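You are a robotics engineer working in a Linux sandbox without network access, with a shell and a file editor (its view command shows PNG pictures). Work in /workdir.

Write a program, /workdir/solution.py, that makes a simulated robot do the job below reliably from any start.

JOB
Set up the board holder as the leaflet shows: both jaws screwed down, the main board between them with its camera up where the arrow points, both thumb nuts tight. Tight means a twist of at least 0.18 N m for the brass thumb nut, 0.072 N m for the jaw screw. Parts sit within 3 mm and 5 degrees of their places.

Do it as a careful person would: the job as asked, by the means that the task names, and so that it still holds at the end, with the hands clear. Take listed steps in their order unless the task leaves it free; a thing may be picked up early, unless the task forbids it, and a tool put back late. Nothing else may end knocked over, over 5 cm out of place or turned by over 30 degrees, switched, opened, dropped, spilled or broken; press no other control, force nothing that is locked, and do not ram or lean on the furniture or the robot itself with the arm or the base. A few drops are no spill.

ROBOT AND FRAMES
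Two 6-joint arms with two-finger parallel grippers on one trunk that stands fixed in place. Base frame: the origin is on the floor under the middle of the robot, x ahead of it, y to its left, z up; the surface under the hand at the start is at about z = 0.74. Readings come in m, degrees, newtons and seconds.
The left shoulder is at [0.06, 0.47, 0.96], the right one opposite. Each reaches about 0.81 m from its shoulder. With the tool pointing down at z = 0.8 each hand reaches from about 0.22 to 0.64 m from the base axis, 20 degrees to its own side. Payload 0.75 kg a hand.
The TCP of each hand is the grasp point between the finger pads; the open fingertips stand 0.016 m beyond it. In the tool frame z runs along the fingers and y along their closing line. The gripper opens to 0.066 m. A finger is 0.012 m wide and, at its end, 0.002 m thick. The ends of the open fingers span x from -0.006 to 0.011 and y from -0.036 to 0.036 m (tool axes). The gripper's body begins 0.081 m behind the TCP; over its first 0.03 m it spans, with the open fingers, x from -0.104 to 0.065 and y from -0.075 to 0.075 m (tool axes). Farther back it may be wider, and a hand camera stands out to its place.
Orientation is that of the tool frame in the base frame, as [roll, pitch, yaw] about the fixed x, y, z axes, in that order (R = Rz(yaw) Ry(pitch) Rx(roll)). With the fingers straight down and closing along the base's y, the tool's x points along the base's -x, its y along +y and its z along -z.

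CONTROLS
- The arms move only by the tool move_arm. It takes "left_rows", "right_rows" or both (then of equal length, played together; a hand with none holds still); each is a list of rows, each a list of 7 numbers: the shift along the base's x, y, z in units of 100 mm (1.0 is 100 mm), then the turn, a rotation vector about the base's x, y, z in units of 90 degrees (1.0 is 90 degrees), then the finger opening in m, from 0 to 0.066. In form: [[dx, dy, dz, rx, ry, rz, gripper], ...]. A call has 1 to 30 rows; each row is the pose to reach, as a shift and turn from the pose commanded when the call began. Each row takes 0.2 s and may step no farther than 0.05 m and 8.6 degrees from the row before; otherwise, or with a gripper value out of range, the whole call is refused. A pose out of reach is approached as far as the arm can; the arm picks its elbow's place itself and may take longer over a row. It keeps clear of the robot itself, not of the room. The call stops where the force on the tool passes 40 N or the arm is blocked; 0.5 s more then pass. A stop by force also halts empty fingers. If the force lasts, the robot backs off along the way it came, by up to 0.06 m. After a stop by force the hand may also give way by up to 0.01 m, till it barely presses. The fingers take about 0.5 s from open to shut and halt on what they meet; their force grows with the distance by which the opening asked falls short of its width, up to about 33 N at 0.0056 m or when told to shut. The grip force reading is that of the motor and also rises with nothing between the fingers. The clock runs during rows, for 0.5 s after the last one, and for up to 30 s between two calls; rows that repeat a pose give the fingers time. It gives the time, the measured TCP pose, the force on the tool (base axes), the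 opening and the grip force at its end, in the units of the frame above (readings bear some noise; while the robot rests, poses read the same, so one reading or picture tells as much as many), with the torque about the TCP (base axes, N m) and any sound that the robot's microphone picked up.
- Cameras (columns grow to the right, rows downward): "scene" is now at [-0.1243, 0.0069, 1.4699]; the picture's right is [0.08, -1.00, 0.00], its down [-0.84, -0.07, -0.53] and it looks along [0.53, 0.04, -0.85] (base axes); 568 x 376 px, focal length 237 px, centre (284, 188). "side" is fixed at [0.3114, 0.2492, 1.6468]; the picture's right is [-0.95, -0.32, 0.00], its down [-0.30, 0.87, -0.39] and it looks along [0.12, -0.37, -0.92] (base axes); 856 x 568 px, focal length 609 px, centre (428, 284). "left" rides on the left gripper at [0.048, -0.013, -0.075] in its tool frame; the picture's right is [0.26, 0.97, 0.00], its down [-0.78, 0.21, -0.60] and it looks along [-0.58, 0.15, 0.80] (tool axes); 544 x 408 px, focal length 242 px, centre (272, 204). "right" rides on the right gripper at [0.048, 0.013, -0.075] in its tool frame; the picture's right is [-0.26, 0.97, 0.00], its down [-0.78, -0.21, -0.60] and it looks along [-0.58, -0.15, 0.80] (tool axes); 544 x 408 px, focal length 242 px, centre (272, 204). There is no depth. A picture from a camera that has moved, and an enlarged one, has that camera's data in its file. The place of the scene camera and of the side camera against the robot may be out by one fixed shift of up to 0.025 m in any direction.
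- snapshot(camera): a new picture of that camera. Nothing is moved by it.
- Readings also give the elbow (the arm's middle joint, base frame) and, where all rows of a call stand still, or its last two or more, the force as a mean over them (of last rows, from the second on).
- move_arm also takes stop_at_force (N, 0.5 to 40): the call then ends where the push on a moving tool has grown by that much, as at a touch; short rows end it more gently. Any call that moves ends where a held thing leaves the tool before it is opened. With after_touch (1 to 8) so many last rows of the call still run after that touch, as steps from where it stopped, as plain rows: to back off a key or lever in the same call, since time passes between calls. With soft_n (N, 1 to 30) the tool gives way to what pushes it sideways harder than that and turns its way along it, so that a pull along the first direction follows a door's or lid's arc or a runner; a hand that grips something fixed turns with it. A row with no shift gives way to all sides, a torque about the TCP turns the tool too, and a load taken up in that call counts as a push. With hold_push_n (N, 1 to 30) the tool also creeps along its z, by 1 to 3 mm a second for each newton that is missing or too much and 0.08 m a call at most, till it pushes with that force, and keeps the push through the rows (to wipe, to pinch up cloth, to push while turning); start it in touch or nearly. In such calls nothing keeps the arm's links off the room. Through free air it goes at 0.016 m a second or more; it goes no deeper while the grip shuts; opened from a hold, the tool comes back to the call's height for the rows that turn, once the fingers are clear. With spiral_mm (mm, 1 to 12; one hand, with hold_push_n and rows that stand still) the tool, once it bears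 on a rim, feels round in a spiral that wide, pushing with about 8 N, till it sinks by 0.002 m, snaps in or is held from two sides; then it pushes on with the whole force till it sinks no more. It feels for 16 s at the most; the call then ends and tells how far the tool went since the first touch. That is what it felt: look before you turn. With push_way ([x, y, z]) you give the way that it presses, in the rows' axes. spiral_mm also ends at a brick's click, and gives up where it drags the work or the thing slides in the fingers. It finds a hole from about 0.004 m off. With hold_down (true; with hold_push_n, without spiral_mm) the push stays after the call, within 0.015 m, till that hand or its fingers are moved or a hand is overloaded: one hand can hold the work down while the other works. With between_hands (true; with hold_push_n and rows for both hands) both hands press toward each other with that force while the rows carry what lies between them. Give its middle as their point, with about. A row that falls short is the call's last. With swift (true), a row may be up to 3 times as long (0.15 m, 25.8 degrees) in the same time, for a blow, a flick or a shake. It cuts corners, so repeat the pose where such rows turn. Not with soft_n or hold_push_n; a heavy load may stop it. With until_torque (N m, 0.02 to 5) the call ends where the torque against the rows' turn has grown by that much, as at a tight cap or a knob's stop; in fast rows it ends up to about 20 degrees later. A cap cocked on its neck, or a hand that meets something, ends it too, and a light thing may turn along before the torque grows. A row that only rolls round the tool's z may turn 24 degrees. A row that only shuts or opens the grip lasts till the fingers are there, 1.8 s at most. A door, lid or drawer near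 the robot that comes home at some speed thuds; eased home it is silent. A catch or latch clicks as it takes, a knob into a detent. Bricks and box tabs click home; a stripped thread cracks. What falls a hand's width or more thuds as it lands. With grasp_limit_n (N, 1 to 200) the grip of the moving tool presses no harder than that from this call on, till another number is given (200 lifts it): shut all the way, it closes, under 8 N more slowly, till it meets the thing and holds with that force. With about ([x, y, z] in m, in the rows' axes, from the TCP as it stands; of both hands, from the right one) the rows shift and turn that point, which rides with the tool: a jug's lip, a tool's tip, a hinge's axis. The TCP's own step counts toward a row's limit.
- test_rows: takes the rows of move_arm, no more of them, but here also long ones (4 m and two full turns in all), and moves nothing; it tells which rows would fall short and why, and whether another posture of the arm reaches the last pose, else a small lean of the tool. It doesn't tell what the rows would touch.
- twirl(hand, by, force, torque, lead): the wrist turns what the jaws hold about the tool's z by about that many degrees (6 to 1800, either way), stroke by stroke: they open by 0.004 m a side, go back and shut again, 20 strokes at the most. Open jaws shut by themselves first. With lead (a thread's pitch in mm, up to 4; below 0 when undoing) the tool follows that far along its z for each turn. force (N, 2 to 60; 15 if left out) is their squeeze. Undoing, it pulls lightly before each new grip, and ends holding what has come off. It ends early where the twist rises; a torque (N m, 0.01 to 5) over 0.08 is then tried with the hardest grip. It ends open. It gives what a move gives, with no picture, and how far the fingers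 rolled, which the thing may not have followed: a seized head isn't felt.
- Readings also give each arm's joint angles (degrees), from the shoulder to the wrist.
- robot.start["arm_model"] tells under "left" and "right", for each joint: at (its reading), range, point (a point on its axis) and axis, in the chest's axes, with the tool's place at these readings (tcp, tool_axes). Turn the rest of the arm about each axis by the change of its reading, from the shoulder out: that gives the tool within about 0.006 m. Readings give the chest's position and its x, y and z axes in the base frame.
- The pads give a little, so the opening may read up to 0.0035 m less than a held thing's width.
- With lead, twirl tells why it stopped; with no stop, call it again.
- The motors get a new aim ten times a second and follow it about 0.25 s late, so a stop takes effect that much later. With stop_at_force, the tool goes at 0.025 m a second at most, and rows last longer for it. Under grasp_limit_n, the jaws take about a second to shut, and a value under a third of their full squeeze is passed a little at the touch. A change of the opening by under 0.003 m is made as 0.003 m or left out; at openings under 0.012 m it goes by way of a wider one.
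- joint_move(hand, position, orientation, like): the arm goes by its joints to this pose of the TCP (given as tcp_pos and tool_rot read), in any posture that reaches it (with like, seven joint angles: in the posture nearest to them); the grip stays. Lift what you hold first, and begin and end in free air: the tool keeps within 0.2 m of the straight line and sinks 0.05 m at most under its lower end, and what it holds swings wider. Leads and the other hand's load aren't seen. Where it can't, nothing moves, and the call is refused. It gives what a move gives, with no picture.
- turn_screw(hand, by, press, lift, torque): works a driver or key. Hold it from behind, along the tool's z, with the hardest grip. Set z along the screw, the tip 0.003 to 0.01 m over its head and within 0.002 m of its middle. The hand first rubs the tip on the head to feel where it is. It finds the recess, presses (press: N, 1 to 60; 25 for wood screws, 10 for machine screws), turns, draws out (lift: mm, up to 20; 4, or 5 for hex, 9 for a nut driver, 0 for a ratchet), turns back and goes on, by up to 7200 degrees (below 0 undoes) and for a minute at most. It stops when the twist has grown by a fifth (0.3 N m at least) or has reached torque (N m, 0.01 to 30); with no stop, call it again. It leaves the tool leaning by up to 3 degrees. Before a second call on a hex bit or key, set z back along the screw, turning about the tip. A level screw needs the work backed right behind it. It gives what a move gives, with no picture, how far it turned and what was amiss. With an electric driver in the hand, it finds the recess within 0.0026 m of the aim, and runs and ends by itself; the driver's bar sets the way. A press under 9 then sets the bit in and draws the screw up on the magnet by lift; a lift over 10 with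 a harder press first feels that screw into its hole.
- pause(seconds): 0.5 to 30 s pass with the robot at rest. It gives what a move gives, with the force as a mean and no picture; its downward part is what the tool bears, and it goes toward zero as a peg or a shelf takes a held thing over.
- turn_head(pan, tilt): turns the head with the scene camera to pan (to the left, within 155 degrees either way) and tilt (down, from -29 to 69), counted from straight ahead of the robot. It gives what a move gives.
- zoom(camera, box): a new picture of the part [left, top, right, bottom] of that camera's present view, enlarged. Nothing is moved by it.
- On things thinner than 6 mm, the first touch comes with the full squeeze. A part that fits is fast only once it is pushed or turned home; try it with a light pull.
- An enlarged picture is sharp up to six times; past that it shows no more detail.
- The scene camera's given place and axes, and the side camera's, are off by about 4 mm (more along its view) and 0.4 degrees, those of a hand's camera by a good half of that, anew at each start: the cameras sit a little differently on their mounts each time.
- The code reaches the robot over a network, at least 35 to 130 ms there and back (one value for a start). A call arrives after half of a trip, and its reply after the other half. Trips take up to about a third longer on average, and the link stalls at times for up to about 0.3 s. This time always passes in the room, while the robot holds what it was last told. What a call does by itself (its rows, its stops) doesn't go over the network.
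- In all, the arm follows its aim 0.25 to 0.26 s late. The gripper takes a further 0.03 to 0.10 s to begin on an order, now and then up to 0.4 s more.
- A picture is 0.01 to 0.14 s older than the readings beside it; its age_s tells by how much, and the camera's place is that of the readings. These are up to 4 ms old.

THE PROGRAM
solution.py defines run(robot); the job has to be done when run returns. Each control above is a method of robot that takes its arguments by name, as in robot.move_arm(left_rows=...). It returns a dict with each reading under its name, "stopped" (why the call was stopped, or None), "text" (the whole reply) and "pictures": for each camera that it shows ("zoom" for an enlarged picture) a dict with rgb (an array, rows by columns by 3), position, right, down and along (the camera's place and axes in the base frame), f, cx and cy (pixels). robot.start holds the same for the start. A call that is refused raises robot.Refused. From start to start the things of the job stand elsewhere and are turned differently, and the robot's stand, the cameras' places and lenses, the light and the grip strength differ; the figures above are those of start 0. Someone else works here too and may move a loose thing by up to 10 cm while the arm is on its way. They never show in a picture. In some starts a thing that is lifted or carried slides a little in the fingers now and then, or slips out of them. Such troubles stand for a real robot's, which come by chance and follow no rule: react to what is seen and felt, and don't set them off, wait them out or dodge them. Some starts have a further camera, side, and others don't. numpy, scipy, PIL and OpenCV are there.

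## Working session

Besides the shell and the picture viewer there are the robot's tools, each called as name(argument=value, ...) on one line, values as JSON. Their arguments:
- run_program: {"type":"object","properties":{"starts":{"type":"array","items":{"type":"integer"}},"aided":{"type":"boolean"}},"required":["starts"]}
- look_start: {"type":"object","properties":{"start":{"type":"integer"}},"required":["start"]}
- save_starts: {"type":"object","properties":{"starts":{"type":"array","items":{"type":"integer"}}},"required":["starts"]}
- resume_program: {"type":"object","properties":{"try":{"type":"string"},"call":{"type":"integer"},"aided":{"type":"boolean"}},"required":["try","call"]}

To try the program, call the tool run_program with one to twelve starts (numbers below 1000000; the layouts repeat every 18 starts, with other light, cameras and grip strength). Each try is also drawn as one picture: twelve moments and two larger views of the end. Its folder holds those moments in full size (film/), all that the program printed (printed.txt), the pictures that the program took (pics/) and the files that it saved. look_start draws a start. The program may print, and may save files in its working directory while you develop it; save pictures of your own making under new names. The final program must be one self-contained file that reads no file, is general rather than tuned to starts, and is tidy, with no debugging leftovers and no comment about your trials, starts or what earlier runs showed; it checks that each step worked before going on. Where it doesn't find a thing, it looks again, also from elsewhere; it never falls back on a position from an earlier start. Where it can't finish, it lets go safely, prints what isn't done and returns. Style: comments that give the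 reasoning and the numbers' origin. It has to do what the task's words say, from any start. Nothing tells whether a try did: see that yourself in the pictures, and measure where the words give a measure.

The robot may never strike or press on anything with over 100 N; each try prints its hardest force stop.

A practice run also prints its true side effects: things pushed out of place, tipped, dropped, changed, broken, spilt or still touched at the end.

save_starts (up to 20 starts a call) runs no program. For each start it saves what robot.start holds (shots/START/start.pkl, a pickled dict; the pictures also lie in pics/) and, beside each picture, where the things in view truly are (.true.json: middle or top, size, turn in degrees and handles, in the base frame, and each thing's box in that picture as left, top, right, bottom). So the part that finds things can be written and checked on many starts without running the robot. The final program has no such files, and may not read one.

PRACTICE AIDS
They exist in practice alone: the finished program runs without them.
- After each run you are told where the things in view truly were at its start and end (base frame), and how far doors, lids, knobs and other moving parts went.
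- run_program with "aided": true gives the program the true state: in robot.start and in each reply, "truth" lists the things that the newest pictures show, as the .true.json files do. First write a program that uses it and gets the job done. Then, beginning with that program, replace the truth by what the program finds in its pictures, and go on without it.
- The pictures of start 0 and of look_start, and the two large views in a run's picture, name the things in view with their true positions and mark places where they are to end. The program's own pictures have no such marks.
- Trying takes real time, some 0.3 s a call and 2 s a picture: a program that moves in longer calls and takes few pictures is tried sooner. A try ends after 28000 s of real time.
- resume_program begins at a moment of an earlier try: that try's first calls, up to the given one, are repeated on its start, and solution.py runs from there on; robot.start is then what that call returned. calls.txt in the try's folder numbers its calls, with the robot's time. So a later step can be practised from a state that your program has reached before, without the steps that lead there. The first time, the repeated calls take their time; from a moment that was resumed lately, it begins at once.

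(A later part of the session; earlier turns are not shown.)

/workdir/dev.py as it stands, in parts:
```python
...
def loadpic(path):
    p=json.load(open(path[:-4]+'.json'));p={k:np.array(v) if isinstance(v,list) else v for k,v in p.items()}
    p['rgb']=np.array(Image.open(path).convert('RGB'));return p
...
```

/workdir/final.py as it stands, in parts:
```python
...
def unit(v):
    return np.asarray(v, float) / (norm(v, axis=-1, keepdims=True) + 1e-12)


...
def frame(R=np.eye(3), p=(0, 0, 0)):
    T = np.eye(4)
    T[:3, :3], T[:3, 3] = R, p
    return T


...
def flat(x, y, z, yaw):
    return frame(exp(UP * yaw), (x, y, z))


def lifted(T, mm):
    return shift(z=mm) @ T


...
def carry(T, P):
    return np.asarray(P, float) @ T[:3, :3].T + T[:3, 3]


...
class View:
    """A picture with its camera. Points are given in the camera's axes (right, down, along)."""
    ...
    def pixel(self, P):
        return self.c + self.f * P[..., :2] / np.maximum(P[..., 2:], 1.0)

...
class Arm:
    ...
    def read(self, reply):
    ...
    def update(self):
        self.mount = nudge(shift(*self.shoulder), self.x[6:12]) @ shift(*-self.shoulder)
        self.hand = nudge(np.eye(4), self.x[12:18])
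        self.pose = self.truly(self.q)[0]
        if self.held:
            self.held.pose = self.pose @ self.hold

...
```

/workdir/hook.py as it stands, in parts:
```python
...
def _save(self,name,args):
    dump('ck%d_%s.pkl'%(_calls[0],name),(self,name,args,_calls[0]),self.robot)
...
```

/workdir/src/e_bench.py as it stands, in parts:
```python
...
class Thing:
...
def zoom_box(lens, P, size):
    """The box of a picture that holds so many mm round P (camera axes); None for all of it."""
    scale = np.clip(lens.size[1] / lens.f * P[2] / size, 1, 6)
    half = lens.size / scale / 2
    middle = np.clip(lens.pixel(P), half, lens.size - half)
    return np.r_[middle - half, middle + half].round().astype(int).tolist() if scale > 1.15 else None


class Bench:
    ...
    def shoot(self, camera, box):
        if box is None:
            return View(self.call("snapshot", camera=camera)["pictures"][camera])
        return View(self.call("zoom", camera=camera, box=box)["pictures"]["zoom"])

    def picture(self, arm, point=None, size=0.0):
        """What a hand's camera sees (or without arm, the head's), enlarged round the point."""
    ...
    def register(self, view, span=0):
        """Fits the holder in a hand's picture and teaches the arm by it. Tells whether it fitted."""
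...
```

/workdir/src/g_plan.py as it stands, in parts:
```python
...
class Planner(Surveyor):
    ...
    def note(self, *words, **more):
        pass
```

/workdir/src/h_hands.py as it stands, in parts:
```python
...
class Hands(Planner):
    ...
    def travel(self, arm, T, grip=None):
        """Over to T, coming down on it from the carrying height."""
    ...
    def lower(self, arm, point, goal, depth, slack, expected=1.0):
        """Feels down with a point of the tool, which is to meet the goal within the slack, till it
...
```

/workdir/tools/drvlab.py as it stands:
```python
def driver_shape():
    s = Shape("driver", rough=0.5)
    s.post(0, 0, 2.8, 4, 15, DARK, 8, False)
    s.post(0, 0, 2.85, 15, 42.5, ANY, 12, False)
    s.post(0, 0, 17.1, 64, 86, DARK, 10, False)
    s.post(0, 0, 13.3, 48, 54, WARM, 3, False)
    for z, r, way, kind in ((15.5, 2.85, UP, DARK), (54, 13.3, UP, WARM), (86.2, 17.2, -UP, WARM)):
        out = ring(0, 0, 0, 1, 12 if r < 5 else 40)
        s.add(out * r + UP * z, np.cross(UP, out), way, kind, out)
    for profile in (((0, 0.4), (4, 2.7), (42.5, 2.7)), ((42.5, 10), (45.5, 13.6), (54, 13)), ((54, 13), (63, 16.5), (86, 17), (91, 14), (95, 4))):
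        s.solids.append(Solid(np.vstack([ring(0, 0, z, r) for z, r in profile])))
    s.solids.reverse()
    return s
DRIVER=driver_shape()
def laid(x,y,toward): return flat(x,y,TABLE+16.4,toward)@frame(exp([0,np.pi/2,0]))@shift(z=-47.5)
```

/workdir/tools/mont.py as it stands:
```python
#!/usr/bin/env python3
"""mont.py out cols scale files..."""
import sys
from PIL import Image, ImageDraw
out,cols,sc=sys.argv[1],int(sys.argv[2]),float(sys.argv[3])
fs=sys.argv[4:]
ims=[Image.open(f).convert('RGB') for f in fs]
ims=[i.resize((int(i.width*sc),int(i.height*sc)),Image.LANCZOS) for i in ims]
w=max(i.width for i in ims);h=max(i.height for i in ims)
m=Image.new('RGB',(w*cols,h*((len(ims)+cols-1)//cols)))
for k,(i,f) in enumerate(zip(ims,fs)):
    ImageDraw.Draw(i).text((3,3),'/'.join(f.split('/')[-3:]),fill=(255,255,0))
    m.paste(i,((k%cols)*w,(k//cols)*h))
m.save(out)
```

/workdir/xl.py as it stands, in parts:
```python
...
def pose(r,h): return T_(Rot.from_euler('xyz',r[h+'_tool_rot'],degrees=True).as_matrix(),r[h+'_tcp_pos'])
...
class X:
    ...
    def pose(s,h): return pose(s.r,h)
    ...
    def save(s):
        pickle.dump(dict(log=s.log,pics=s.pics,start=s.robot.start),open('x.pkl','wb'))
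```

```bash
cd /workdir; cat src/g_plan.py; cat runs/078_start18/log.txt | tail -40; ls start0/pics
```

```text
# ----------------------------------------------------------------------------------------------
# Planning: which arm takes a part how, so that both ends of its way are in reach and clear
# ----------------------------------------------------------------------------------------------

CARRY = 60.0   # parts travel this high: just over the studs, so that one that slips out falls little
TRUNK = 180.0, 805.0   # test_rows: the robot keeps its grippers ahead of this x, less so above this z
HEADINGS = rad(np.arange(-180, 180, 15))
LEANS = rad([0, 10, 20, 28, 35, 41, 47, -15, -28, -36, -43])


def pinch_pose(x, y, low, high, heading, lean):
    """The tool pose with the fingers' lowest corner at the height low, and with the middle of what
    they cover from there up to high at x, y."""
    R = posture(0, lean)
    root, tip = finger_corners(1, 0, -10), finger_corners(1, 0, TIP[2])
    path = np.array([root[0], tip[0], tip[1], root[1]]) @ R.T
    edge = np.vstack([np.linspace(a, b, 50) for a, b in zip(path, path[1:])])
    bottom = edge[:, 2].min()
    covered = edge[edge[:, 2] < bottom + 0.7 * (high - low), 0]
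    return flat(x, y, low, heading) @ frame(R, (-(covered.min() + covered.max()) / 2, 0, -bottom))


class Grasp:
    """The tool's pose on a part, the part's width there, the opening to come in with, and a cost."""

    def __init__(self, pose, width, opening, cost=0.0):
        self.pose, self.width, self.opening, self.cost = pose, width, opening, cost


@functools.lru_cache(None)
def grasps(shape):
    quarters = [(k * np.pi / 2, k % 2) for k in range(4)]
    if shape is JAW:
        # By its upper half, to stay over the rails. Reach is gained by taking it off its middle.
        ways = [(0, 0)] + [(lean, back) for lean in [*LEANS[1:], *rad([51, 55])] for back in (0, 10, 18, 24)]
        return [Grasp(flat(0, 0, 0, heading) @ pinch_pose(-back * np.sign(lean), 0, 6, JAW_HIGH, 0, lean),
                      60 - 2 * odd, OPEN, (back / 20) ** 4 + back / 40 - 0.3 * odd)
                for heading, odd in quarters for lean, back in ways]
    if shape is BOARD:   # by its camera block, since the sheet is too thin to pinch off the mat
        return [Grasp(pinch_pose(30, 0, 1, 4.2, heading, lean), 16, 26 - 2 * odd, 0.8 * odd + (lean / 0.6) ** 2)
                for heading, odd in quarters for lean in LEANS]
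    if shape is NUT:
        return [Grasp(pinch_pose(0, 0, 5, NUT_HIGH, 0, lean), 2 * NUT_R, 40) for lean in LEANS]
    ways = [Grasp(frame(posture(0, lean), UP * (SHANK + 1.5)) @ shift(*UP * 4 - TIP), 2 * HEAD_R, 19) for lean in LEANS]
    # One that lies has to be taken at a slant, from behind its head, if it is to be set upright. The
    # other holds, by the head or by the shank, only serve to lay it down where that can be done.
    laid = lying(0, 0, 0)
    for along, radius, leans in ((SHANK + 1.5, HEAD_R, (0, 20, 34, 38, 42, 46)), (7, SHANK_R, (-15, 0, 15))):
        for heading, lean in [(np.pi, lean) for lean in leans] + [(0, lean) for lean in leans if lean < 30]:
            pose = pinch_pose(carry(laid, UP * along)[0], 0, TABLE + 0.2, TABLE + 2 * radius, heading, rad(lean))
            ways.append(Grasp(inv(laid) @ pose, 2 * radius, 2 * radius + 10, 1.0 * (lean < 30)))
    return ways


def aliases(shape, pose):
    """The poses that a round part might as well be said to have."""
    if shape not in (NUT, SCREW):
        return [pose]
    if tilt_of(pose) < 0.5:
        return [flat(*pose[:3, 3], heading) for heading in HEADINGS]
    axis = pose[:3, 2]
    level = unit(np.cross(UP, axis))
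    return [frame(np.c_[np.cross(k * level, axis), k * level, axis], pose[:3, 3]) for k in (1, -1)]


class Seat:
    """Where a part is to go. Its point meets the mouth of the seat so far (entry) over its final
    pose. The mouth belongs to the guide; a seat on the mat has none. A screw may be let go well inside
    its hole: it slides down the rest (slack) by itself."""

    def __init__(self, shape, pose, guide=None, entry=0.0, point=(0, 0, 0), cost=0.0):
        self.pose, self.guide, self.entry, self.point, self.cost = pose, guide, entry, np.array(point, float), cost
        self.slack = 6.0 if shape is SCREW and guide else 0.0
        self.poses = aliases(shape, lifted(pose, self.slack))


class Planner(Surveyor):
    mishaps = ()   # the arm and the pose of each failed try at the present step

    def room(self, T, opening, but=None):
        """How near the fingers, and how near the rest of the gripper, come to anything."""
        solids = gripper(round(opening))
        fingers, body = solids[0:3:2], solids[1:4:2] + solids[4:]
        tips = lowest(fingers, T)
        near, far = 6.0 if tips > TABLE - 0.5 else 0.0, min(20.0, lowest(body, T) - TABLE)
        for thing in self.things:
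            if thing is not but and far > 0:
                beside = [s for s in thing.shape.solids if carry(thing.pose, s.points)[:, 2].max() > tips + 0.5]
                near = clearance(fingers, T, beside, thing.pose, near)
                far = clearance(body, T, thing.shape.solids, thing.pose, far)
        return near, far

    def effort(self, arm, T, opening, thing, quick=False):
        """What it costs to work at T: strain, lean, a grazing view of the fingertips, a posture
        that has failed here before, and little room."""
        cost = arm.strain(arm.outline(T))
        if cost < np.inf:
            sight = deg(np.arcsin(unit(carry(T, arm.eye[:3, 3]) - carry(T, TIP))[2]))
            cost += 0.2 * arm.strain(arm.outline(lifted(T, CARRY))) + (1 + T[2, 2]) * 4 + short(sight, 40, 16)
            if thing.shape is SCREW and carry(T, TIP)[2] > TABLE + 12:
                # Seen from straight above, its head hides its tip; seen side on, its swing doesn't show.
                cost += short(90 - sight, 22, 6) + short(sight, 20, 3)
            cost += sum(2.5 for failed, F in self.mishaps if failed is arm and norm((F - T)[:2, 3]) < 60
                        and np.trace(F[:3, :3].T @ T[:3, :3]) > 1 + 2 * np.cos(rad(25)))
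            x, _, z = carry(inv(arm.mount) @ T, np.vstack([solid.points for solid in gripper(round(opening))])).T
            ahead = (x - TRUNK[0] + np.maximum(z - TRUNK[1], 0) / 2).min()
            cost += np.inf if ahead < 0 else short(ahead, 30, 10)
        if cost < np.inf and not quick:
            near, far = self.room(T, opening, thing)
            near = 6.0 if thing.shape is BOARD else near   # these fingers stay within its outline
            cost += np.inf if near < 0.7 or far < 3 else short(near, 5, 2) + short(far, 16, 5)
        return cost

    def cheapest(self, arm, grasp, thing, poses, extras=0.0, quick=False):
        """The least cost of having a part at one of these poses in this grasp, and which pose that is."""
        extras, best = np.broadcast_to(extras, len(poses)), (np.inf, 0)
        rough = extras + [self.effort(arm, pose @ grasp.pose, grasp.opening, thing, True) for pose in poses]
        for k in np.argsort(rough):
            if rough[k] >= best[0]:
                break
            cost = rough[k] if quick else extras[k] + self.effort(arm, poses[k] @ grasp.pose, grasp.opening, thing)
            best = min(best, (cost, k))
        return best

    def options(self, thing, poses, among=None, quick=False):
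        """That for each arm and grasp that can have the part there."""
        ways = {key: self.cheapest(*key, thing, poses, quick=quick)
                for key in among or [(arm, grasp) for arm in self.arms for grasp in grasps(thing.shape)]}
        return {key: way for key, way in ways.items() if way[0] < np.inf}

    @staticmethod
    def pair(take, put):
        """The cheapest way from one table of options to another: cost, arm, grasp and alias."""
        return min([(take[key][0] + put[key][0] + key[1].cost, *key, take[key][1]) for key in take if key in put],
                   key=lambda way: way[0], default=(np.inf, None, None, 0))

    def way_in(self, arm, seat, among=None):
        """The best way to seat the part as it sits in the fingers: its cost, the seat's pose that it
        goes by, and the part's. That may tilt a little, since the part can swing between the pads
        and rights itself once it is let go; on the mat a screw may even be left to topple."""
        thing, ways = arm.held, []
        step = rad((2.0, 4.0, 7.0, 30.0)[2 * (seat.guide is None) + (thing.shape is SCREW)])
        for pose in among or seat.poses:
            for k in range(-3, 4):
                tilted = swung(pose, (pose @ inv(arm.hold))[:3, 1] * k * step, carry(pose, seat.point))
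                rise = 0.0 if seat.guide else TABLE - lowest(thing.shape.solids, tilted)
                ways.append((2.0 * k * k, pose, lifted(tilted, rise)))
        extras, poses, tilted = zip(*ways)
        cost, k = self.cheapest(arm, Grasp(inv(arm.hold), arm.width, arm.opening), thing, tilted, extras)
        return cost, poses[k], lifted(tilted[k], -seat.slack)

    def spots(self, thing):
        """Places on the mat with room for a part, those first that lie between the arms."""
        radius, found = thing.shape.solids[0].radius, []
        mat = cv2.erode(self.chart.mat, disc(max(radius + 5, 30)))
        solids = [(s, inv(other.pose)) for other in self.things if other is not thing for s in other.shape.solids]
        for xy in corners(np.arange(250, 620, 10), np.arange(-260, 261, 10), (TABLE + 2,)):
            free = min(s.distance(carry(back, xy)) for s, back in solids) - radius
            if mat[Chart.cells(xy[:2])] and free > 0:
                found.append((norm(xy[:2] - (400, 0)) - 8 * min(free, 30), xy[:2]))
        spots = []
        for _, xy in sorted(found, key=lambda entry: entry[0]):
            if all(norm(xy - other) > 42 for other in spots):
                spots.append(xy)
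        return spots[:18]

    def halts(self, thing):
        """Seats at which a part may be put down to be taken anew, by the other hand if need be."""
        shape, seats = thing.shape, []
        for x, y in self.spots(thing):
            for yaw in (0,) if shape is NUT else HEADINGS[::2]:
                pose = lying(x, y, yaw) if shape is SCREW else flat(x, y, TABLE, yaw)
                free = min(clearance(shape.solids[:1], pose, other.shape.solids, other.pose, 25)
                           for other in self.things if other is not thing)
                seats += [Seat(shape, pose, cost=3 + 2 * (shape is SCREW) + short(free, 25, 12))] * bool(free > 8)
        for jaw in self.fitted if shape is SCREW else ():
            if jaw.shape is JAW and not self.screw_in(jaw, thing):
                seats.append(self.hole(jaw, 3))
        return seats

    def screw_in(self, jaw, but=None):
        mouth = carry(jaw.pose, (HOLE_X - JAW_X, 0, JAW_HIGH))
        return any(thing.shape is SCREW and thing is not but and norm(thing.middle - mouth) < 12 for thing in self.things)

    def hole(self, jaw, cost=0.0):
        """A screw slides down its hole till its tip is 0.8 into the plate."""
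        x = np.sign((inv(self.holder.pose) @ jaw.pose)[0, 3]) * HOLE_X
        return Seat(SCREW, self.holder.pose @ shift(x, 0, PLATE - 0.8), jaw, JAW_HIGH + 0.8, cost=cost)

    def plan(self, things, seat):
        """The part to take and the first leg of its way to the seat: arm, grasp, alias and seat."""
        ways = []
        for thing in things:
            take, put = self.options(thing, aliases(thing.shape, thing.pose)), self.options(thing, seat.poses)
            cost, *leg = self.pair(take, put)
            ways.append((cost, thing, *leg, seat, take, put))
        for _, thing, *_, take, put in list(ways) if min(way[0] for way in ways) > 7 else ():
            def through(halt, quick):
                there = self.options(thing, halt.poses, {**take, **put}, quick)
                cost, *leg = self.pair(take, there)
                return cost + halt.cost + min(self.pair(there, put)[0], 60), thing, *leg, halt   # 60: by a further halt
            halts = sorted(self.halts(thing), key=lambda halt: through(halt, True)[0])
            for count, halt in enumerate(halts):   # the quick costs are the least that the full ones can be
                if count > 40 or through(halt, True)[0] >= min(way[0] for way in ways):
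                    break
                ways.append(through(halt, False))
        best = min(ways, key=lambda way: way[0])
        if best[0] == np.inf:
            self.doubts += [thing.middle for thing in things] * 2
            raise Trouble("no hand can take it there")
        self.note("plan", best[0], best[2].side, best[3].width, best[5] is seat)
        return best[1:6]

    def sweep(self, thing, low, high, opening):
        """The arm, lean and falling headings for turning a part: half a turn if the arm allows it.
        A leaning hand has to swing round the part, which makes for shorter strokes."""
        ways, headings = [], rad(np.arange(350, -190, -10))
        for arm in self.arms:
            for lean in LEANS:
                poses = [pinch_pose(*thing.pose[:2, 3], low, high, heading, lean) for heading in headings[:36]]
                costs = np.array([self.effort(arm, T, opening, thing) for T in poses] * 2)
                rolls = np.array([arm.outline(T)[5] if cost < np.inf else 0 for T, cost in zip(poses, costs)] * 2)
                for first in range(36):
                    for last in range(first + 3, first + 19):
                        run = slice(first, last + 1)
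                        if np.abs(np.diff(rolls[run])).max() < 1:
                            cost = (costs[run].mean() + costs[run].max()) / 2 + 30 / (last - first)
                            ways.append((cost, arm, lean, headings[first], headings[last]))
        best = min(ways, key=lambda way: way[0])
        if best[0] == np.inf:
            raise Trouble("no hand can turn it")
        self.note("sweep", best[0], best[1].side, deg(best[2:]))
        return best[1:]

    def route(self, arm, T):
        """Joint angles from here to T, with the shoulder raised on the way as far as is needed."""
        def room(q):
            hand = arm.truly(q)[0]
            loads = [(gripper(round(arm.grip if arm.held is None else arm.width)), hand)]
            loads += [(arm.held.shape.solids, hand @ arm.hold)] if arm.held else []
            return min([lowest(solids, pose) - TABLE for solids, pose in loads]
                       + [clearance(solids, pose, thing.shape.solids, thing.pose)
                          for solids, pose in loads for thing in self.things if thing is not arm.held])

        start, end = arm.q, arm.joints(T)
        need = min(13.0, room(start) - 3, room(end) - 3)
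        along = np.linspace(0, 1, int(np.max(deg(np.abs(end - start)) / (4, 4, 4, 7, 7, 7))) + 3)[1:]
        along = (along + (1 - np.cos(np.pi * along)) / 2) / 2   # gently off and gently to rest
        for lift in rad([0, 4, 8, 14, 22, 32]):
            path = start + np.outer(along, end - start)
            path[:, 1] -= lift * np.sin(np.pi * along) ** 2 / np.maximum(np.sin(np.pi * along), 1e-9) ** 1.3
            if all(room(q) >= need for q in path):
                return list(path)
        raise Trouble("the %s arm finds no free way" % arm.side)

    def note(self, *words, **more):
        pass
c934 spot 0.34 23 [-0.9 -0.0 1.1 0.2 -0.0 -1.6] #1
c936 spot 0.46 16 [2.2 0.4 0.9 0.4 -0.1 1.1] #2
c938   step True [-5.1 0.7] 8.18
c939   step False [-2.8 -0.5] 7.67
c940   step False [-0.39 -0.79] 5.69
c941   step False [-0.16 -0.36] 5.04
c942   step False [0.66 -0.37] 3.22
c943   step False [-0.24 -0.74] 1.49
c944 spot 0.43 3 [0.13 -0.08 0.08 0.04 -0.01 -0.27] #3
c945 grip 33.70 33.20
c947 held 0.13 10 [1.9 3.2 22.5 -24.8 5.5 1.6] #4
c947 costs ((0 (h-179 l-36) 1.00) (15 (h-164 l-36) 1.00) (30 (h-149 l-36) 1.00) (240 (h60 l-36) 1.30) (255 (h75 l-36) 0.90) (270 (h90 l-36) 0.90) (285 (h105 l-36) 0.90) (300 (h120 l-36) 1.60) (330 (h150 l-36) 2.00) (345 (h165 l-36) 1.10))
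c947 0 (h-179 l-36) 0.98 [55.9 43.2 75.8 -49.7 47.1 -100.8]
c947 15 (h-164 l-36) 0.97 [57.7 48.9 64.5 -48.3 61.2 -91.1]
c947 30 (h-149 l-36) 0.96 [58.4 57.1 48.4 -45.8 76.8 -84.2]
c947 240 (h60 l-36) 1.26 [33.9 60.8 40.8 30.3 82.2 83.9]
c947 255 (h75 l-36) 0.88 [34.3 51.3 59.7 32.8 65.6 90.0]
c947 270 (h90 l-36) 0.88 [35.8 44.8 72.3 34.6 51.0 98.8]
c947 285 (h105 l-36) 0.90 [38.2 40.3 81.2 33.7 37.6 111.4]
c947 300 (h120 l-36) 1.63 [41.6 37.4 86.8 24.8 26.1 133.0]
c947 330 (h150 l-36) 2.01 [49.5 36.8 87.9 -34.6 23.5 -141.0]
c947 345 (h165 l-36) 1.09 [53.1 39.2 83.5 -47.5 34.1 -115.2]
c947 hold [-35.9 0.0 59.4] [0.60 0.02 -0.80]
end t=1134/12
000_left.json
000_left.png
000_right.json
000_right.png
000_scene.json
000_scene.png
000_side.json
000_side.png
```

```bash
cd /workdir; python - <<'E'
import json,glob
f=sorted(glob.glob('shots/0/**/*.true.json',recursive=True))
print(f)
for t in json.load(open([x for x in f if 'scene' in x][0])) if isinstance(json.load(open(f[0])),list) else json.load(open([x for x in f if 'scene' in x][0])).get('things',[]): print(t)
E
cat src/e_bench.py; cat dev.py
```

```text
['shots/0/pics/000_left.true.json', 'shots/0/pics/000_right.true.json', 'shots/0/pics/000_scene.true.json', 'shots/0/pics/000_side.true.json']
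{'name': 'blue holder jaw', 'centre': [0.502, 0.169, 0.748], 'size': [0.058, 0.06, 0.016], 'yaw': 127.0, 'tilt': 0, 'foot_top_z': [0.74, 0.756], 'box': [249, 139, 269, 156]}
{'name': 'blue holder jaw', 'centre': [0.485, -0.204, 0.748], 'size': [0.058, 0.06, 0.016], 'yaw': 13.0, 'tilt': 0, 'foot_top_z': [0.74, 0.756], 'box': [345, 150, 365, 165]}
{'name': 'green main board', 'centre': [0.334, 0.076, 0.742], 'size': [0.1, 0.044, 0.004], 'yaw': -103.0, 'tilt': 0, 'foot_top_z': [0.74, 0.744], 'box': [263, 177, 293, 194]}
{'name': 'jaw screw', 'centre': [0.42, 0.205, 0.755], 'size': [0.009, 0.009, 0.022], 'yaw': -90.0, 'tilt': 0, 'foot_top_z': [0.744, 0.766]}
{'name': 'jaw screw', 'centre': [0.42, 0.169, 0.755], 'size': [0.009, 0.009, 0.022], 'yaw': -90.0, 'tilt': 0, 'foot_top_z': [0.744, 0.766]}
{'name': 'brass thumb nut', 'centre': [0.412, -0.186, 0.746], 'size': [0.028, 0.028, 0.013], 'yaw': -58.0, 'tilt': 0, 'foot_top_z': [0.74, 0.753], 'box': [347, 168, 355, 176]}
{'name': 'brass thumb nut', 'centre': [0.444, -0.312, 0.746], 'size': [0.028, 0.028, 0.013], 'yaw': 1.0, 'tilt': 0, 'foot_top_z': [0.74, 0.753], 'box': [380, 164, 389, 172]}
{'name': 'stubby screwdriver', 'centre': [0.328, 0.217, 0.756], 'size': [0.095, 0.036, 0.033], 'yaw': -102.0, 'tilt': 0, 'foot_top_z': [0.74, 0.773], 'handles': [[0.333, 0.243, 0.756]], 'box': [225, 174, 251, 187]}
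# ----------------------------------------------------------------------------------------------
# The bench: what lies where, and looking at it
# ----------------------------------------------------------------------------------------------

AGREE = 0.68   # share of a shape's edges that must show; a right fit has 0.75 to 1, a wrong one 0.5


class Thing:
    def __init__(self, shape, pose, base=None):
        self.shape, self.pose, self.base = shape, pose, base   # base: the thing that it stands in

    @property
    def middle(self):
        return carry(self.pose, self.shape.solids[0].middle)


def reaches(view, mm, distance):
    """Shrinking searches, in pixels, that begin with so many mm at this distance."""
    first = max(4.0, mm * view.f / distance)
    return np.geomspace(first, 2, int(np.log2(first)) + 2).round()


def zoom_box(lens, P, size):
    """The box of a picture that holds so many mm round P (camera axes); None for all of it."""
    scale = np.clip(lens.size[1] / lens.f * P[2] / size, 1, 6)
    half = lens.size / scale / 2
    middle = np.clip(lens.pixel(P), half, lens.size - half)
    return np.r_[middle - half, middle + half].round().astype(int).tolist() if scale > 1.15 else None


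class Bench:
    def __init__(self, robot):
        self.robot, self.holder = robot, None
        self.fitted, self.loose, self.clutter = [], [], []   # on the holder; to be fetched; in the way
        self.arms = [Arm(self, side) for side in ("left", "right")]
        self.head, self.head_shift = None, np.eye(4)

    @property
    def things(self):
        return [self.holder] * bool(self.holder) + self.fitted + self.loose + self.clutter

    def mounted(self, thing):
        return thing.base in [self.holder, *self.fitted]

    def call(self, control, **arguments):
        try:
            reply = getattr(self.robot, control)(**arguments)
        except self.robot.Refused as refusal:
            raise Trouble("a call was refused: %s" % refusal) from None
        for arm in self.arms if "left_tcp_pos" in reply else ():
            arm.read(reply)
        return reply

    def shoot(self, camera, box):
        if box is None:
            return View(self.call("snapshot", camera=camera)["pictures"][camera])
        return View(self.call("zoom", camera=camera, box=box)["pictures"]["zoom"])

    def picture(self, arm, point=None, size=0.0):
        """What a hand's camera sees (or without arm, the head's), enlarged round the point."""
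        if arm is None:
            P = carry(inv(self.head_shift @ self.head.told), point)
            view = self.shoot("scene", zoom_box(self.head, P, size))
            view.told = self.head_shift @ view.told
            return view
        view = self.shoot(arm.side, None if point is None else
                          zoom_box(arm.lens, carry(inv(arm.pose @ arm.eye), point), size))
        view.arm = arm
        view.blockers = [(solid, inv(arm.eye), 0.5) for solid in gripper(round(arm.width))[:4]]
        return view

    def hiders(self, view, but):
        back = inv(view.camera)
        return [(solid, back @ thing.pose, 1.2) for thing in [self.holder, *self.fitted, *self.loose]
                if thing and thing is not but for solid in thing.shape.solids]

    def register(self, view, span=0):
        """Fits the holder in a hand's picture and teaches the arm by it. Tells whether it fitted."""
        arm, place = view.arm, self.holder.pose
        guess, hiders = inv(view.camera) @ place, self.hiders(view, self.holder)
        H = np.kron(np.eye(2), view.camera[:3, :3].T) @ arm.sensitivity(place[:3, 3])
        prior = guess, np.linalg.inv(4 * H @ arm.P @ H.T)
        if span:
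            seen = seek(view, HOLDER, guess, span, prior, hiders)
        else:
            seen = fit(view, HOLDER, guess, reaches(view, 3.0, 110), prior, hiders)
        good = seen.share > AGREE and seen.count > (50 if span else 25)
        if good:
            arm.learn(seen, place)
        return good

    def match(self, view, thing, mm, turn, wide=0.0, axes=None, pose=None):
        """Fits a thing that lies within about so many mm and radians, along and about these axes,
        of where it is thought to be; with wide, it is first sought that many mm around."""
        back, pose = inv(view.camera), thing.pose if pose is None else pose
        guess, hiders = back @ pose, self.hiders(view, thing)
        axes = back @ (shift(*pose[:3, 3]) if axes is None else axes)
        lever = about(guess[:3, 3], axes[:3, 3])
        prior, distance = (guess, lever.T @ spread(mm, turn, axes[:3, :3]) @ lever), max(guess[2, 3], 60)
        if wide:
            seen = seek(view, thing.shape, guess, min(120, wide * view.f / distance), prior, hiders)
        else:
            seen = fit(view, thing.shape, guess, reaches(view, 1.5 * np.max(mm), distance), prior, hiders)
        seen.view, seen.place, seen.good = view, view.camera @ seen.pose, seen.share > AGREE and seen.count > 20
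        return seen

    def relocate(self, thing, pose):
        """Moves a thing, and with it what stands in it."""
        for other in self.loose:
            if other.base is thing:
                other.pose = pose @ inv(thing.pose) @ other.pose
        thing.pose = pose

    def recognise(self, view, thing, guesses, mm, turn, axes=None):
        """The best fit from several guesses at a thing's pose."""
        return max((self.match(view, thing, mm, turn, axes=axes, pose=guess) for guess in guesses), key=Fit.worth)
"""loads the source parts for offline work"""
import glob,pickle,sys,os,time,json
for _f in sorted(glob.glob('/workdir/src/[a-y]_*.py')): exec(compile(open(_f).read(),_f,'exec'))
from PIL import Image
np.set_printoptions(precision=2,suppress=True,linewidth=200)
def draw(view,items,sc=1,crop=None,text=''):
    im=cv2.resize(np.clip(view.rgb,0,255).astype(np.uint8),None,fx=sc,fy=sc,interpolation=cv2.INTER_CUBIC)
    for it in items:
        shape,pose=it[:2];others=it[2] if len(it)>2 else ()
        gr=max(1,shape.rough*view.f/norm(pose[:3,3]));fd=find_edges(view,shape,pose,round(2*gr),others)
        if fd is None: continue
        off=misfit(view,pose,fd)[0]
        for u,o in zip(view.pixel(carry(pose,fd[0][:,:3])),off):
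            cv2.circle(im,tuple(((u*sc-.5)*16).astype(int)),14,(0,255,0) if abs(o)<gr else (255,0,0),-1,cv2.LINE_AA,4)
    if crop is not None: im=im[int(crop[1]*sc):int(crop[3]*sc),int(crop[0]*sc):int(crop[2]*sc)].copy()
    cv2.putText(im,text,(4,14),0,.5,(255,0,255),1)
    return im
def sheet(ims,cols,out='/tmp/a.png'):
    h=max(i.shape[0] for i in ims);w=max(i.shape[1] for i in ims)
    M=np.zeros((h*((len(ims)+cols-1)//cols),w*cols,3),np.uint8)
    for k,i in enumerate(ims): M[k//cols*h:k//cols*h+i.shape[0],k%cols*w:k%cols*w+i.shape[1]]=i
    Image.fromarray(M).save(out)
def loadpic(path):
    p=json.load(open(path[:-4]+'.json'));p={k:np.array(v) if isinstance(v,list) else v for k,v in p.items()}
    p['rgb']=np.array(Image.open(path).convert('RGB'));return p
def rectify(view,pose,xs,ys,z,res):
    X,Y=np.meshgrid(np.arange(xs[0],xs[1],1/res),np.arange(ys[1],ys[0],-1/res))
    return np.clip(view.colour(view.pixel(carry(pose,np.stack([X,Y,X*0+z],-1)))),0,255).astype(np.uint8)
LAY={0:(486,-28),1:(387,-78),2:(387,-78),9:(387,-78),3:(536,25),5:(536,25),17:(536,25),4:(537,-127),6:(436,22),7:(536,-78),14:(536,-78),8:(437,-78),10:(437,-28),11:(586,-78),15:(586,-78),12:(486,-77),13:(536,-28),16:(486,73)}
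def P6(T): return np.r_[T[:3,3],deg(yaw_of(T)),deg(tilt_of(T))].round(1)
def G6(A,B): return (gap(A,B)*[1,1,1,57.3,57.3,57.3]).round(2)
def tip_at(p,heading,lean):
    R=posture(heading,lean);return frame(R,np.asarray(p)-R@TIP)
def txt(r): return [l for l in r['text'].split('\n') if not l.startswith(('left','right','clock','chest','head'))]
def HL(T):
    y=T[:3,1];h=np.arctan2(-y[0],y[1]);return '(h%d l%d)'%(deg(h),deg(np.arctan2(T[:3,2]@[np.cos(h),np.sin(h),0],-T[2,2])))
def dump(path,obj,robot):
    names={id(v):k for k,v in globals().items() if isinstance(v,(Shape,type)) and getattr(v,'__module__','')==Shape.__module__}
    names[id(robot)]='robot'
    class P(pickle.Pickler):
        def persistent_id(s,o): return ('view',0,o.f,o.c,o.told,o.size) if isinstance(o,View) else names.get(id(o))
    with open(path,'wb') as f: P(f).dump(obj)
def undump(path,robot=None):
    class U(pickle.Unpickler):
        def persistent_load(s,n):
            if isinstance(n,tuple):
                v=View.__new__(View);v.f,v.c,v.told,v.size=n[2:];v.arm=None;v.blockers=[];v.rgb=None;return v
            return robot if n=='robot' else globals()[n]
    return U(open(path,'rb')).load()
```

View /workdir/start0/pics/000_side.png

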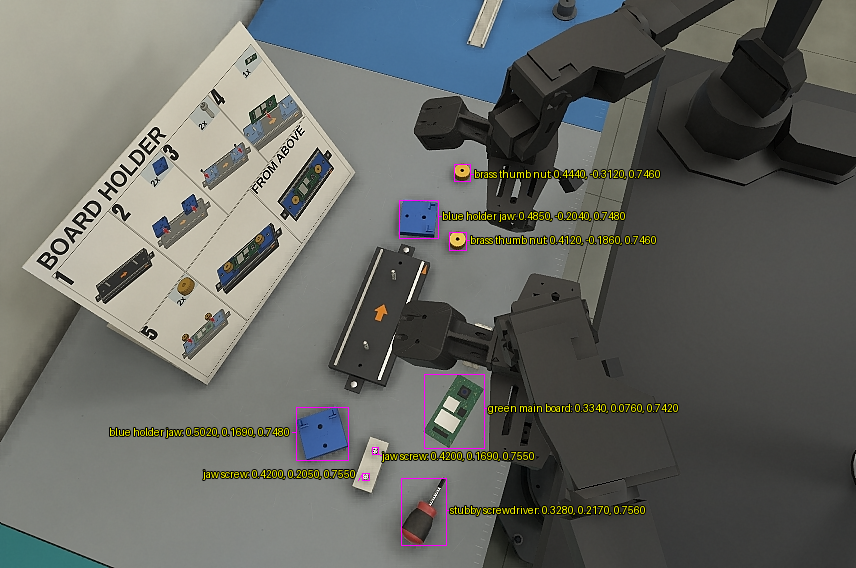

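```bash
cd /workdir; echo /workdir/runs/078_start18/ck947_lab.pkl > resume.txt
cat > probe.py <<'E'
def probe(job,pose):
    exec(open('/workdir/tools/drvlab.py').read(),globals())
    arm=job.arms[0];d=Thing(DRIVER,pose);arm.held=d;arm.hold=job.hold;arm.update()
    screw=max([t for t in job.fitted if t.shape is SCREW],key=lambda t:t.pose[1,3]);top=np.r_[screw.pose[:2,3],TABLE+DECK+HEAD]
    def at(h,z): return flat(*top+UP*z,h)@inv(arm.hold)
    job.travel(arm,at(rad(280),40));arm.go(at(rad(280),20),at(rad(280),8))
    v=job.picture(arm);job.note('reg',job.register(v),view=v,things=[(job.holder,job.holder.pose)])
    arm.go(at(rad(280),5))
    v=job.picture(None,top+UP*20,100);job.note('scene',view=v,things=[])
    job.note('top',top,'tip',d.pose[:3,3],d.pose[:3,2])
    for t in TRUTH:
        if 'screw' in t['name']: job.note(t)
    try:
        r=job.robot.snapshot(camera='side');lens=View(r['pictures']['side'])
        v=job.shoot('side',zoom_box(lens,carry(inv(lens.told),top+UP*20),100));job.note('side',view=v,things=[])
    except Exception as e: job.note(e)
    job.hold=arm.hold;arm.held=None;_save(job,'lab',(d.pose,))
E
```

```text
(no output)
```

resume_program(try="078_start18", call=947, aided=true)

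```text
start 18: the program ran to its end; ended at 1147 s after 9 calls; force stops 0; side effects: bh driver is still touched; picture: runs/079_start18/film.png
truly, at the start (base frame, m): blue holder jaw middle [0.502, 0.169, 0.748], turned 127.0 degrees; blue holder jaw middle [0.485, -0.204, 0.748], turned 13.0 degrees; green main board middle [0.334, 0.076, 0.742], turned -103.0 degrees; jaw screw middle [0.42, 0.205, 0.755], turned -90.0 degrees; jaw screw middle [0.42, 0.169, 0.755], turned -90.0 degrees; brass thumb nut middle [0.412, -0.186, 0.746], turned -58.0 degrees; brass thumb nut middle [0.444, -0.312, 0.746], turned 1.0 degrees; stubby screwdriver middle [0.328, 0.217, 0.756], turned -102.0 degrees; leaflet middle [0.748, -0.065, 0.873], turned -100.0 degrees
truly, at the end (base frame, m): blue holder jaw middle [0.485, 0.042, 0.762], turned 90.0 degrees; blue holder jaw middle [0.485, -0.097, 0.762], turned -90.0 degrees; green main board middle [0.334, 0.076, 0.742], turned -103.0 degrees; jaw screw middle [0.485, -0.115, 0.759], turned 36.0 degrees; brass thumb nut middle [0.412, -0.186, 0.746], turned -58.0 degrees; brass thumb nut middle [0.444, -0.312, 0.746], turned 1.0 degrees; stubby screwdriver middle [0.485, 0.059, 0.819], turned -179.0 degrees; leaflet middle [0.748, -0.065, 0.873], turned -100.0 degrees; yellow screwdriver middle [0.368, -0.735, 0.81], turned 137.0 degrees
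```

```bash
cd /workdir; cat runs/079_start18/log.txt; ls runs/079_start18; rm -f /tmp/a.png; python tools/mont.py /tmp/a.png 3 0.8 runs/079_start18/d00*.jpg
```

```text
c952 reg l True [0.4 -0.5 -0.9 -0.1 -0.0 -0.1] (h100 l-36)
c952 reg True #1
c954 scene #2
c954 top [480.8 61.3 769.8] tip [479.8 59.9 774.9] [0.0 0.0 1.0]
c954 {'name': 'jaw screw', 'centre': [0.485, -0.115, 0.759], 'size': [0.009, 0.009, 0.022], 'yaw': 36.0, 'tilt': 0, 'foot_top_z': [0.748, 0.77]}
c954 {'name': 'jaw screw', 'centre': [0.485, 0.06, 0.759], 'size': [0.009, 0.009, 0.022], 'yaw': 10.0, 'tilt': 0, 'foot_top_z': [0.748, 0.77]}
c954 {'name': 'stubby screwdriver', 'centre': [0.485, 0.059, 0.819], 'size': [0.095, 0.036, 0.033], 'yaw': -177.0, 'tilt': 90, 'foot_top_z': [0.771, 0.867], 'handles': [[0.486, 0.058, 0.845]]}
c954 {'name': 'yellow screwdriver', 'centre': [0.368, -0.735, 0.81], 'size': [0.134, 0.016, 0.016], 'yaw': 137.0, 'tilt': 92, 'foot_top_z': [0.742, 0.877]}
c955 side #3
end t=1147/20
calls.txt
ck955_lab.pkl
d001.jpg
d002.jpg
d003.jpg
film
film.png
log.txt
moves.txt
pics
printed.txt
solution.py
```

View /tmp/a.png

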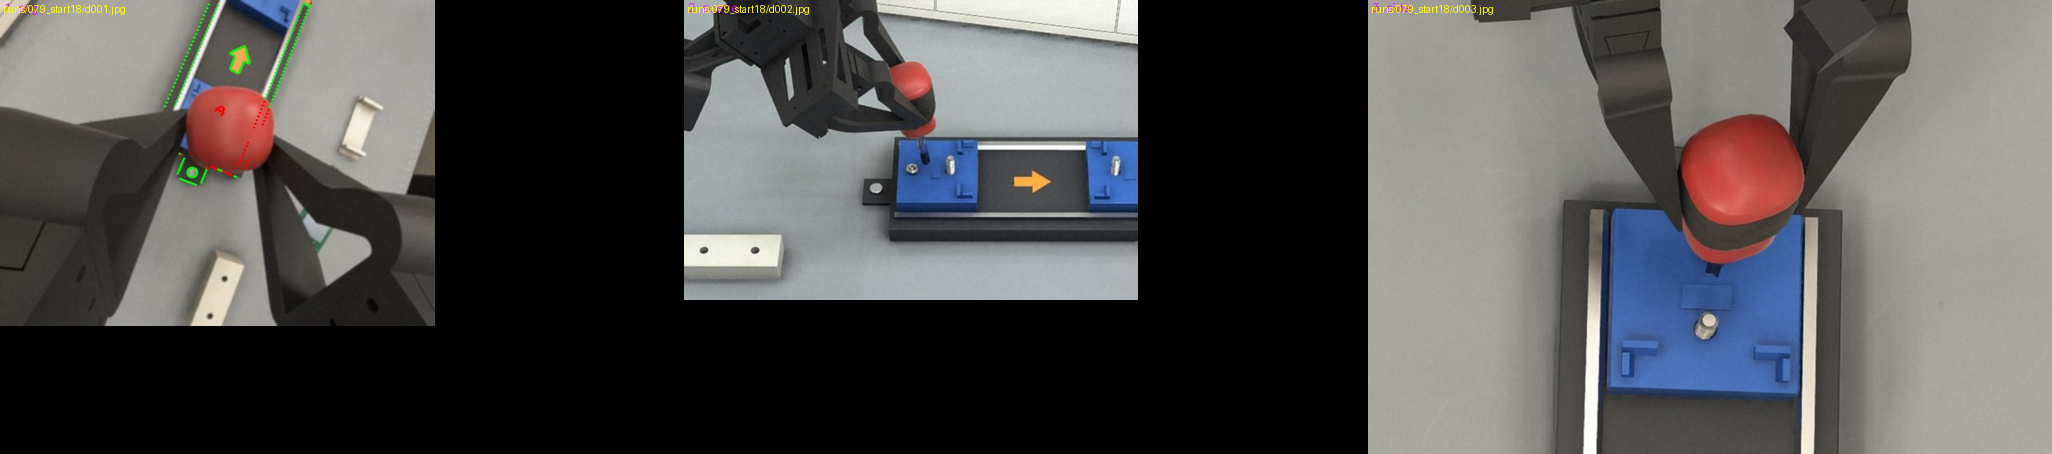

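```bash
cd /workdir; rm -f /tmp/a.png; python - <<'E'
from PIL import Image
a=Image.open('runs/079_start18/d002.jpg').crop((200,50,420,290)).resize((880,960),Image.BICUBIC)
a.save('/tmp/a.png')
E
```

```text
(no output)
```

View /tmp/a.png

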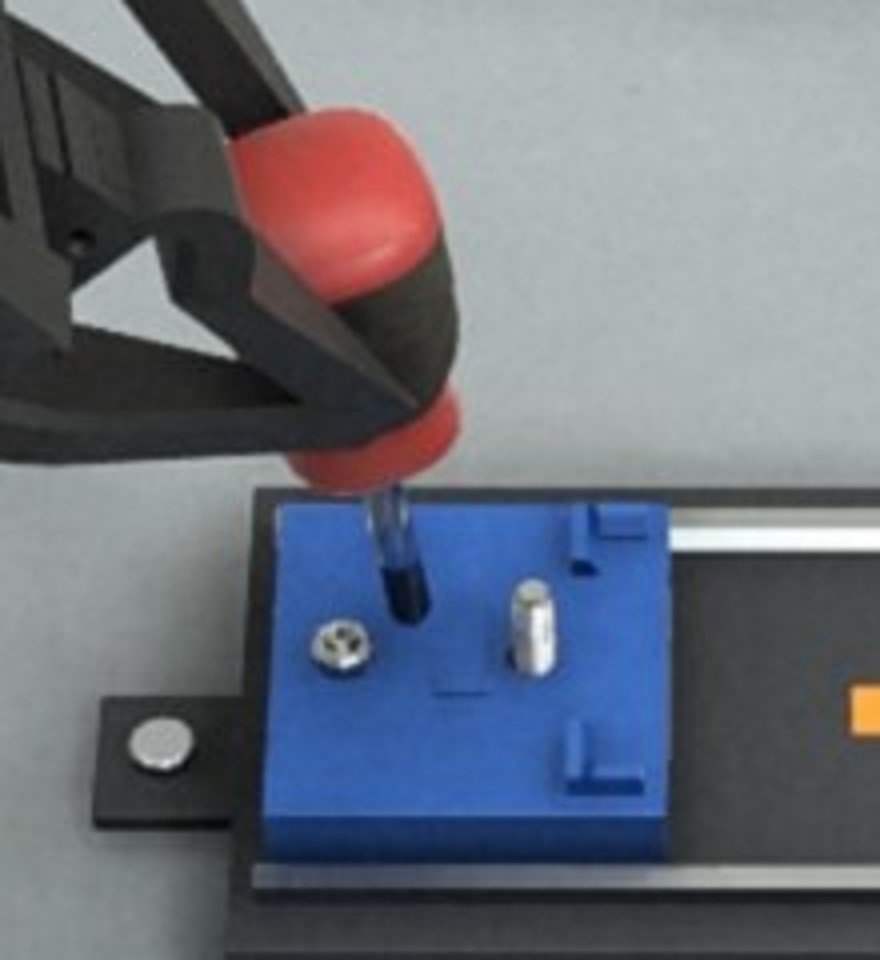

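```bash
cd /workdir; ls runs/079_start18/pics; python - <<'E'
exec(open('dev.py').read())
for f in sorted(glob.glob('runs/079_start18/pics/*zoom*.png')):
    v=View(loadpic(f));print(f,v.f,v.told[:3,3],v.told[:3,:3].T)
    for n,p in (('screw',(485,60,770)),('stud',(485,33,785)),('studbase',(485,33,766)),('tip',(485,60,771)),('centre',(485,59,819)),('handle',(486,58,845)),('top',(486,58,867))):
        print(n,v.pixel(carry(inv(v.told),np.array(p,float))))
E
grep -n "STUD_X\|HOLE_X" src/c_parts.py | head -3
```

```text
1011_zoom.json
1011_zoom.png
1016_left.json
1016_left.png
1018_zoom.json
1018_zoom.png
1019_side.json
1019_side.png
1020_zoom.json
1020_zoom.png
runs/079_start18/pics/1011_zoom.png 393.0 [328.  323.6 817.1] [[ 0.95 -0.21 -0.22]
 [ 0.2  -0.11  0.97]
 [-0.23 -0.97 -0.06]]
screw [653.93 275.14]
stud [619.19 300.38]
studbase [624.05 271.03]
tip [653.65 276.86]
centre [638.96 360.37]
handle [632.41 406.53]
top [626.07 445.99]
runs/079_start18/pics/1018_zoom.png 1563.8 [-115.7   -0.1 1478.9] [[-0.   -1.    0.  ]
 [-0.79  0.   -0.62]
 [ 0.62 -0.   -0.79]]
screw [289.49 225.87]
stud [334.24 209.3 ]
studbase [335.16 230.2 ]
tip [289.41 224.78]
centre [286.83 170.17]
handle [286.24 137.29]
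top [284.1  109.39]
runs/079_start18/pics/1020_zoom.png 3721.9 [ 382.9 -170.8 1704. ] [[ 1.    0.04  0.  ]
 [ 0.04 -0.99 -0.14]
 [-0.01  0.14 -0.99]]
screw [434.56 307.66]
stud [439.06 398.06]
studbase [430.5 413.8]
tip [435.   306.74]
centre [457.49 264.07]
handle [474.87 241.06]
top [486.8  216.83]
7:STUD_X, STUD_TOP, HOLE_X = 60.0, 41.0, 88.0
33:        s.circle(k * HOLE_X, 0, PLATE, 2.72, DARK)
34:        s.post(k * STUD_X, 0, 3, PLATE + 2, STUD_TOP - 2, LIGHT, 8)
```

```bash
cd /workdir; echo /workdir/runs/079_start18/ck955_lab.pkl > resume.txt
cat > tools/klab.py <<'E'
exec(open('/workdir/tools/drvlab.py').read(),globals())
arm=job.arms[0];d=Thing(DRIVER,np.eye(4));arm.held=d;arm.hold=job.hold;arm.update()
screw=max([t for t in job.fitted if t.shape is SCREW],key=lambda t:t.pose[1,3]);top=np.r_[screw.pose[:2,3],TABLE+DECK+HEAD]
def at(h,z): return flat(*top+UP*z,h)@inv(arm.hold)
def looks():
    v=job.picture(None,top+UP*10,50);job.note('scene',view=v,things=[])
    job.note('tip',d.pose[:3,3]-top,d.pose[:3,2])
def side():
    r=job.robot.snapshot(camera='side');lens=View(r['pictures']['side'])
    v=job.shoot('side',zoom_box(lens,carry(inv(lens.told),top+UP*20),100));job.note('side',view=v,things=[])
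def syaw():
    job.picture(None,top+UP*10,50)
    s=[t for t in TRUTH if 'jaw screw' in t['name'] and t['centre'][1]>0]
    dd=[t for t in TRUTH if 'stubby' in t['name']]
    return (s[0]['yaw'] if s else None),(dd[0]['yaw'] if dd else None),(dd[0]['centre'][2] if dd else None)
def axial():
    F=np.array(LAST['left_ft_force']);M=np.array(LAST['left_wrist_torque'])
    tip=carry(arm.told@arm.hold,(0,0,0));w=carry(arm.told,WRIST);r=unit(tip-w)
    return float((M+np.cross((arm.told[:3,3]-tip)/1000,F))@r/r[2]),F
def keep():
    job.hold=arm.hold;arm.held=None;_save(job,'lab',(d.pose,))
E
cat > probe.py <<'E'
def probe(job,pose):
    globals()['job']=job;exec(open('/workdir/tools/klab.py').read(),globals())
    tip=np.array([483.8,52.8,771.5]);z=unit(np.array([480.3,62.3,866])-tip)
    R=exp(np.cross(d.pose[:3,2],z))@d.pose[:3,:3];arm.hold=inv(arm.pose)@frame(R,tip);arm.update()
    arm.go(lifted(arm.pose,10));arm.go(at(rad(295),12),at(rad(295),6))
    job.register(job.picture(arm))
    job.lower(arm,arm.hold[:3,3],top+UP*2,0,.6,-1)
    looks();side();job.note(syaw());keep()
E
```

```text
(no output)
```

resume_program(try="079_start18", call=956, aided=true)

```text
start 18: the program ran to its end; ended at 1153 s after 10 calls; force stops 0; side effects: bh driver is still touched; picture: runs/080_start18/film.png
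truly, at the start (base frame, m): blue holder jaw middle [0.502, 0.169, 0.748], turned 127.0 degrees; blue holder jaw middle [0.485, -0.204, 0.748], turned 13.0 degrees; green main board middle [0.334, 0.076, 0.742], turned -103.0 degrees; jaw screw middle [0.42, 0.205, 0.755], turned -90.0 degrees; jaw screw middle [0.42, 0.169, 0.755], turned -90.0 degrees; brass thumb nut middle [0.412, -0.186, 0.746], turned -58.0 degrees; brass thumb nut middle [0.444, -0.312, 0.746], turned 1.0 degrees; stubby screwdriver middle [0.328, 0.217, 0.756], turned -102.0 degrees; leaflet middle [0.748, -0.065, 0.873], turned -100.0 degrees
truly, at the end (base frame, m): blue holder jaw middle [0.485, 0.042, 0.762], turned 90.0 degrees; blue holder jaw middle [0.485, -0.097, 0.762], turned -90.0 degrees; green main board middle [0.334, 0.076, 0.742], turned -103.0 degrees; jaw screw middle [0.485, -0.115, 0.759], turned 36.0 degrees; jaw screw middle [0.485, 0.06, 0.759], turned 10.0 degrees; brass thumb nut middle [0.412, -0.186, 0.746], turned -58.0 degrees; brass thumb nut middle [0.444, -0.312, 0.746], turned 1.0 degrees; stubby screwdriver middle [0.483, 0.064, 0.818], turned 138.0 degrees; leaflet middle [0.748, -0.065, 0.873], turned -100.0 degrees; yellow screwdriver middle [0.368, -0.735, 0.81], turned 137.0 degrees
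```

```bash
cd /workdir; tail -3 runs/079_start18/calls.txt | cut -c1-150; cat runs/080_start18/log.txt; ls runs/080_start18; rm -f /tmp/a.png; python tools/mont.py /tmp/a.png 2 1 runs/080_start18/d00*.jpg
```

```text
954 1147.2 s zoom
955 1147.3 s snapshot
956 1147.4 s zoom
c958 reg l True [0.39 -0.18 -0.51 -0.09 -0.01 -0.01] (h115 l-30)
c959   step True [-0.6 1.7] 1.88
c960   step True [-0.2 1.8] 0.49
c961   step True [-0.68 0.69] 0.54
c962 scene #1
c962 tip [0.3 1.5 0.4] [0.0 0.0 1.0]
c963 side #2
c964 (10.00 138.00 0.82)
end t=1152/15
calls.txt
ck964_lab.pkl
d001.jpg
d002.jpg
film
film.png
log.txt
moves.txt
pics
printed.txt
solution.py
```

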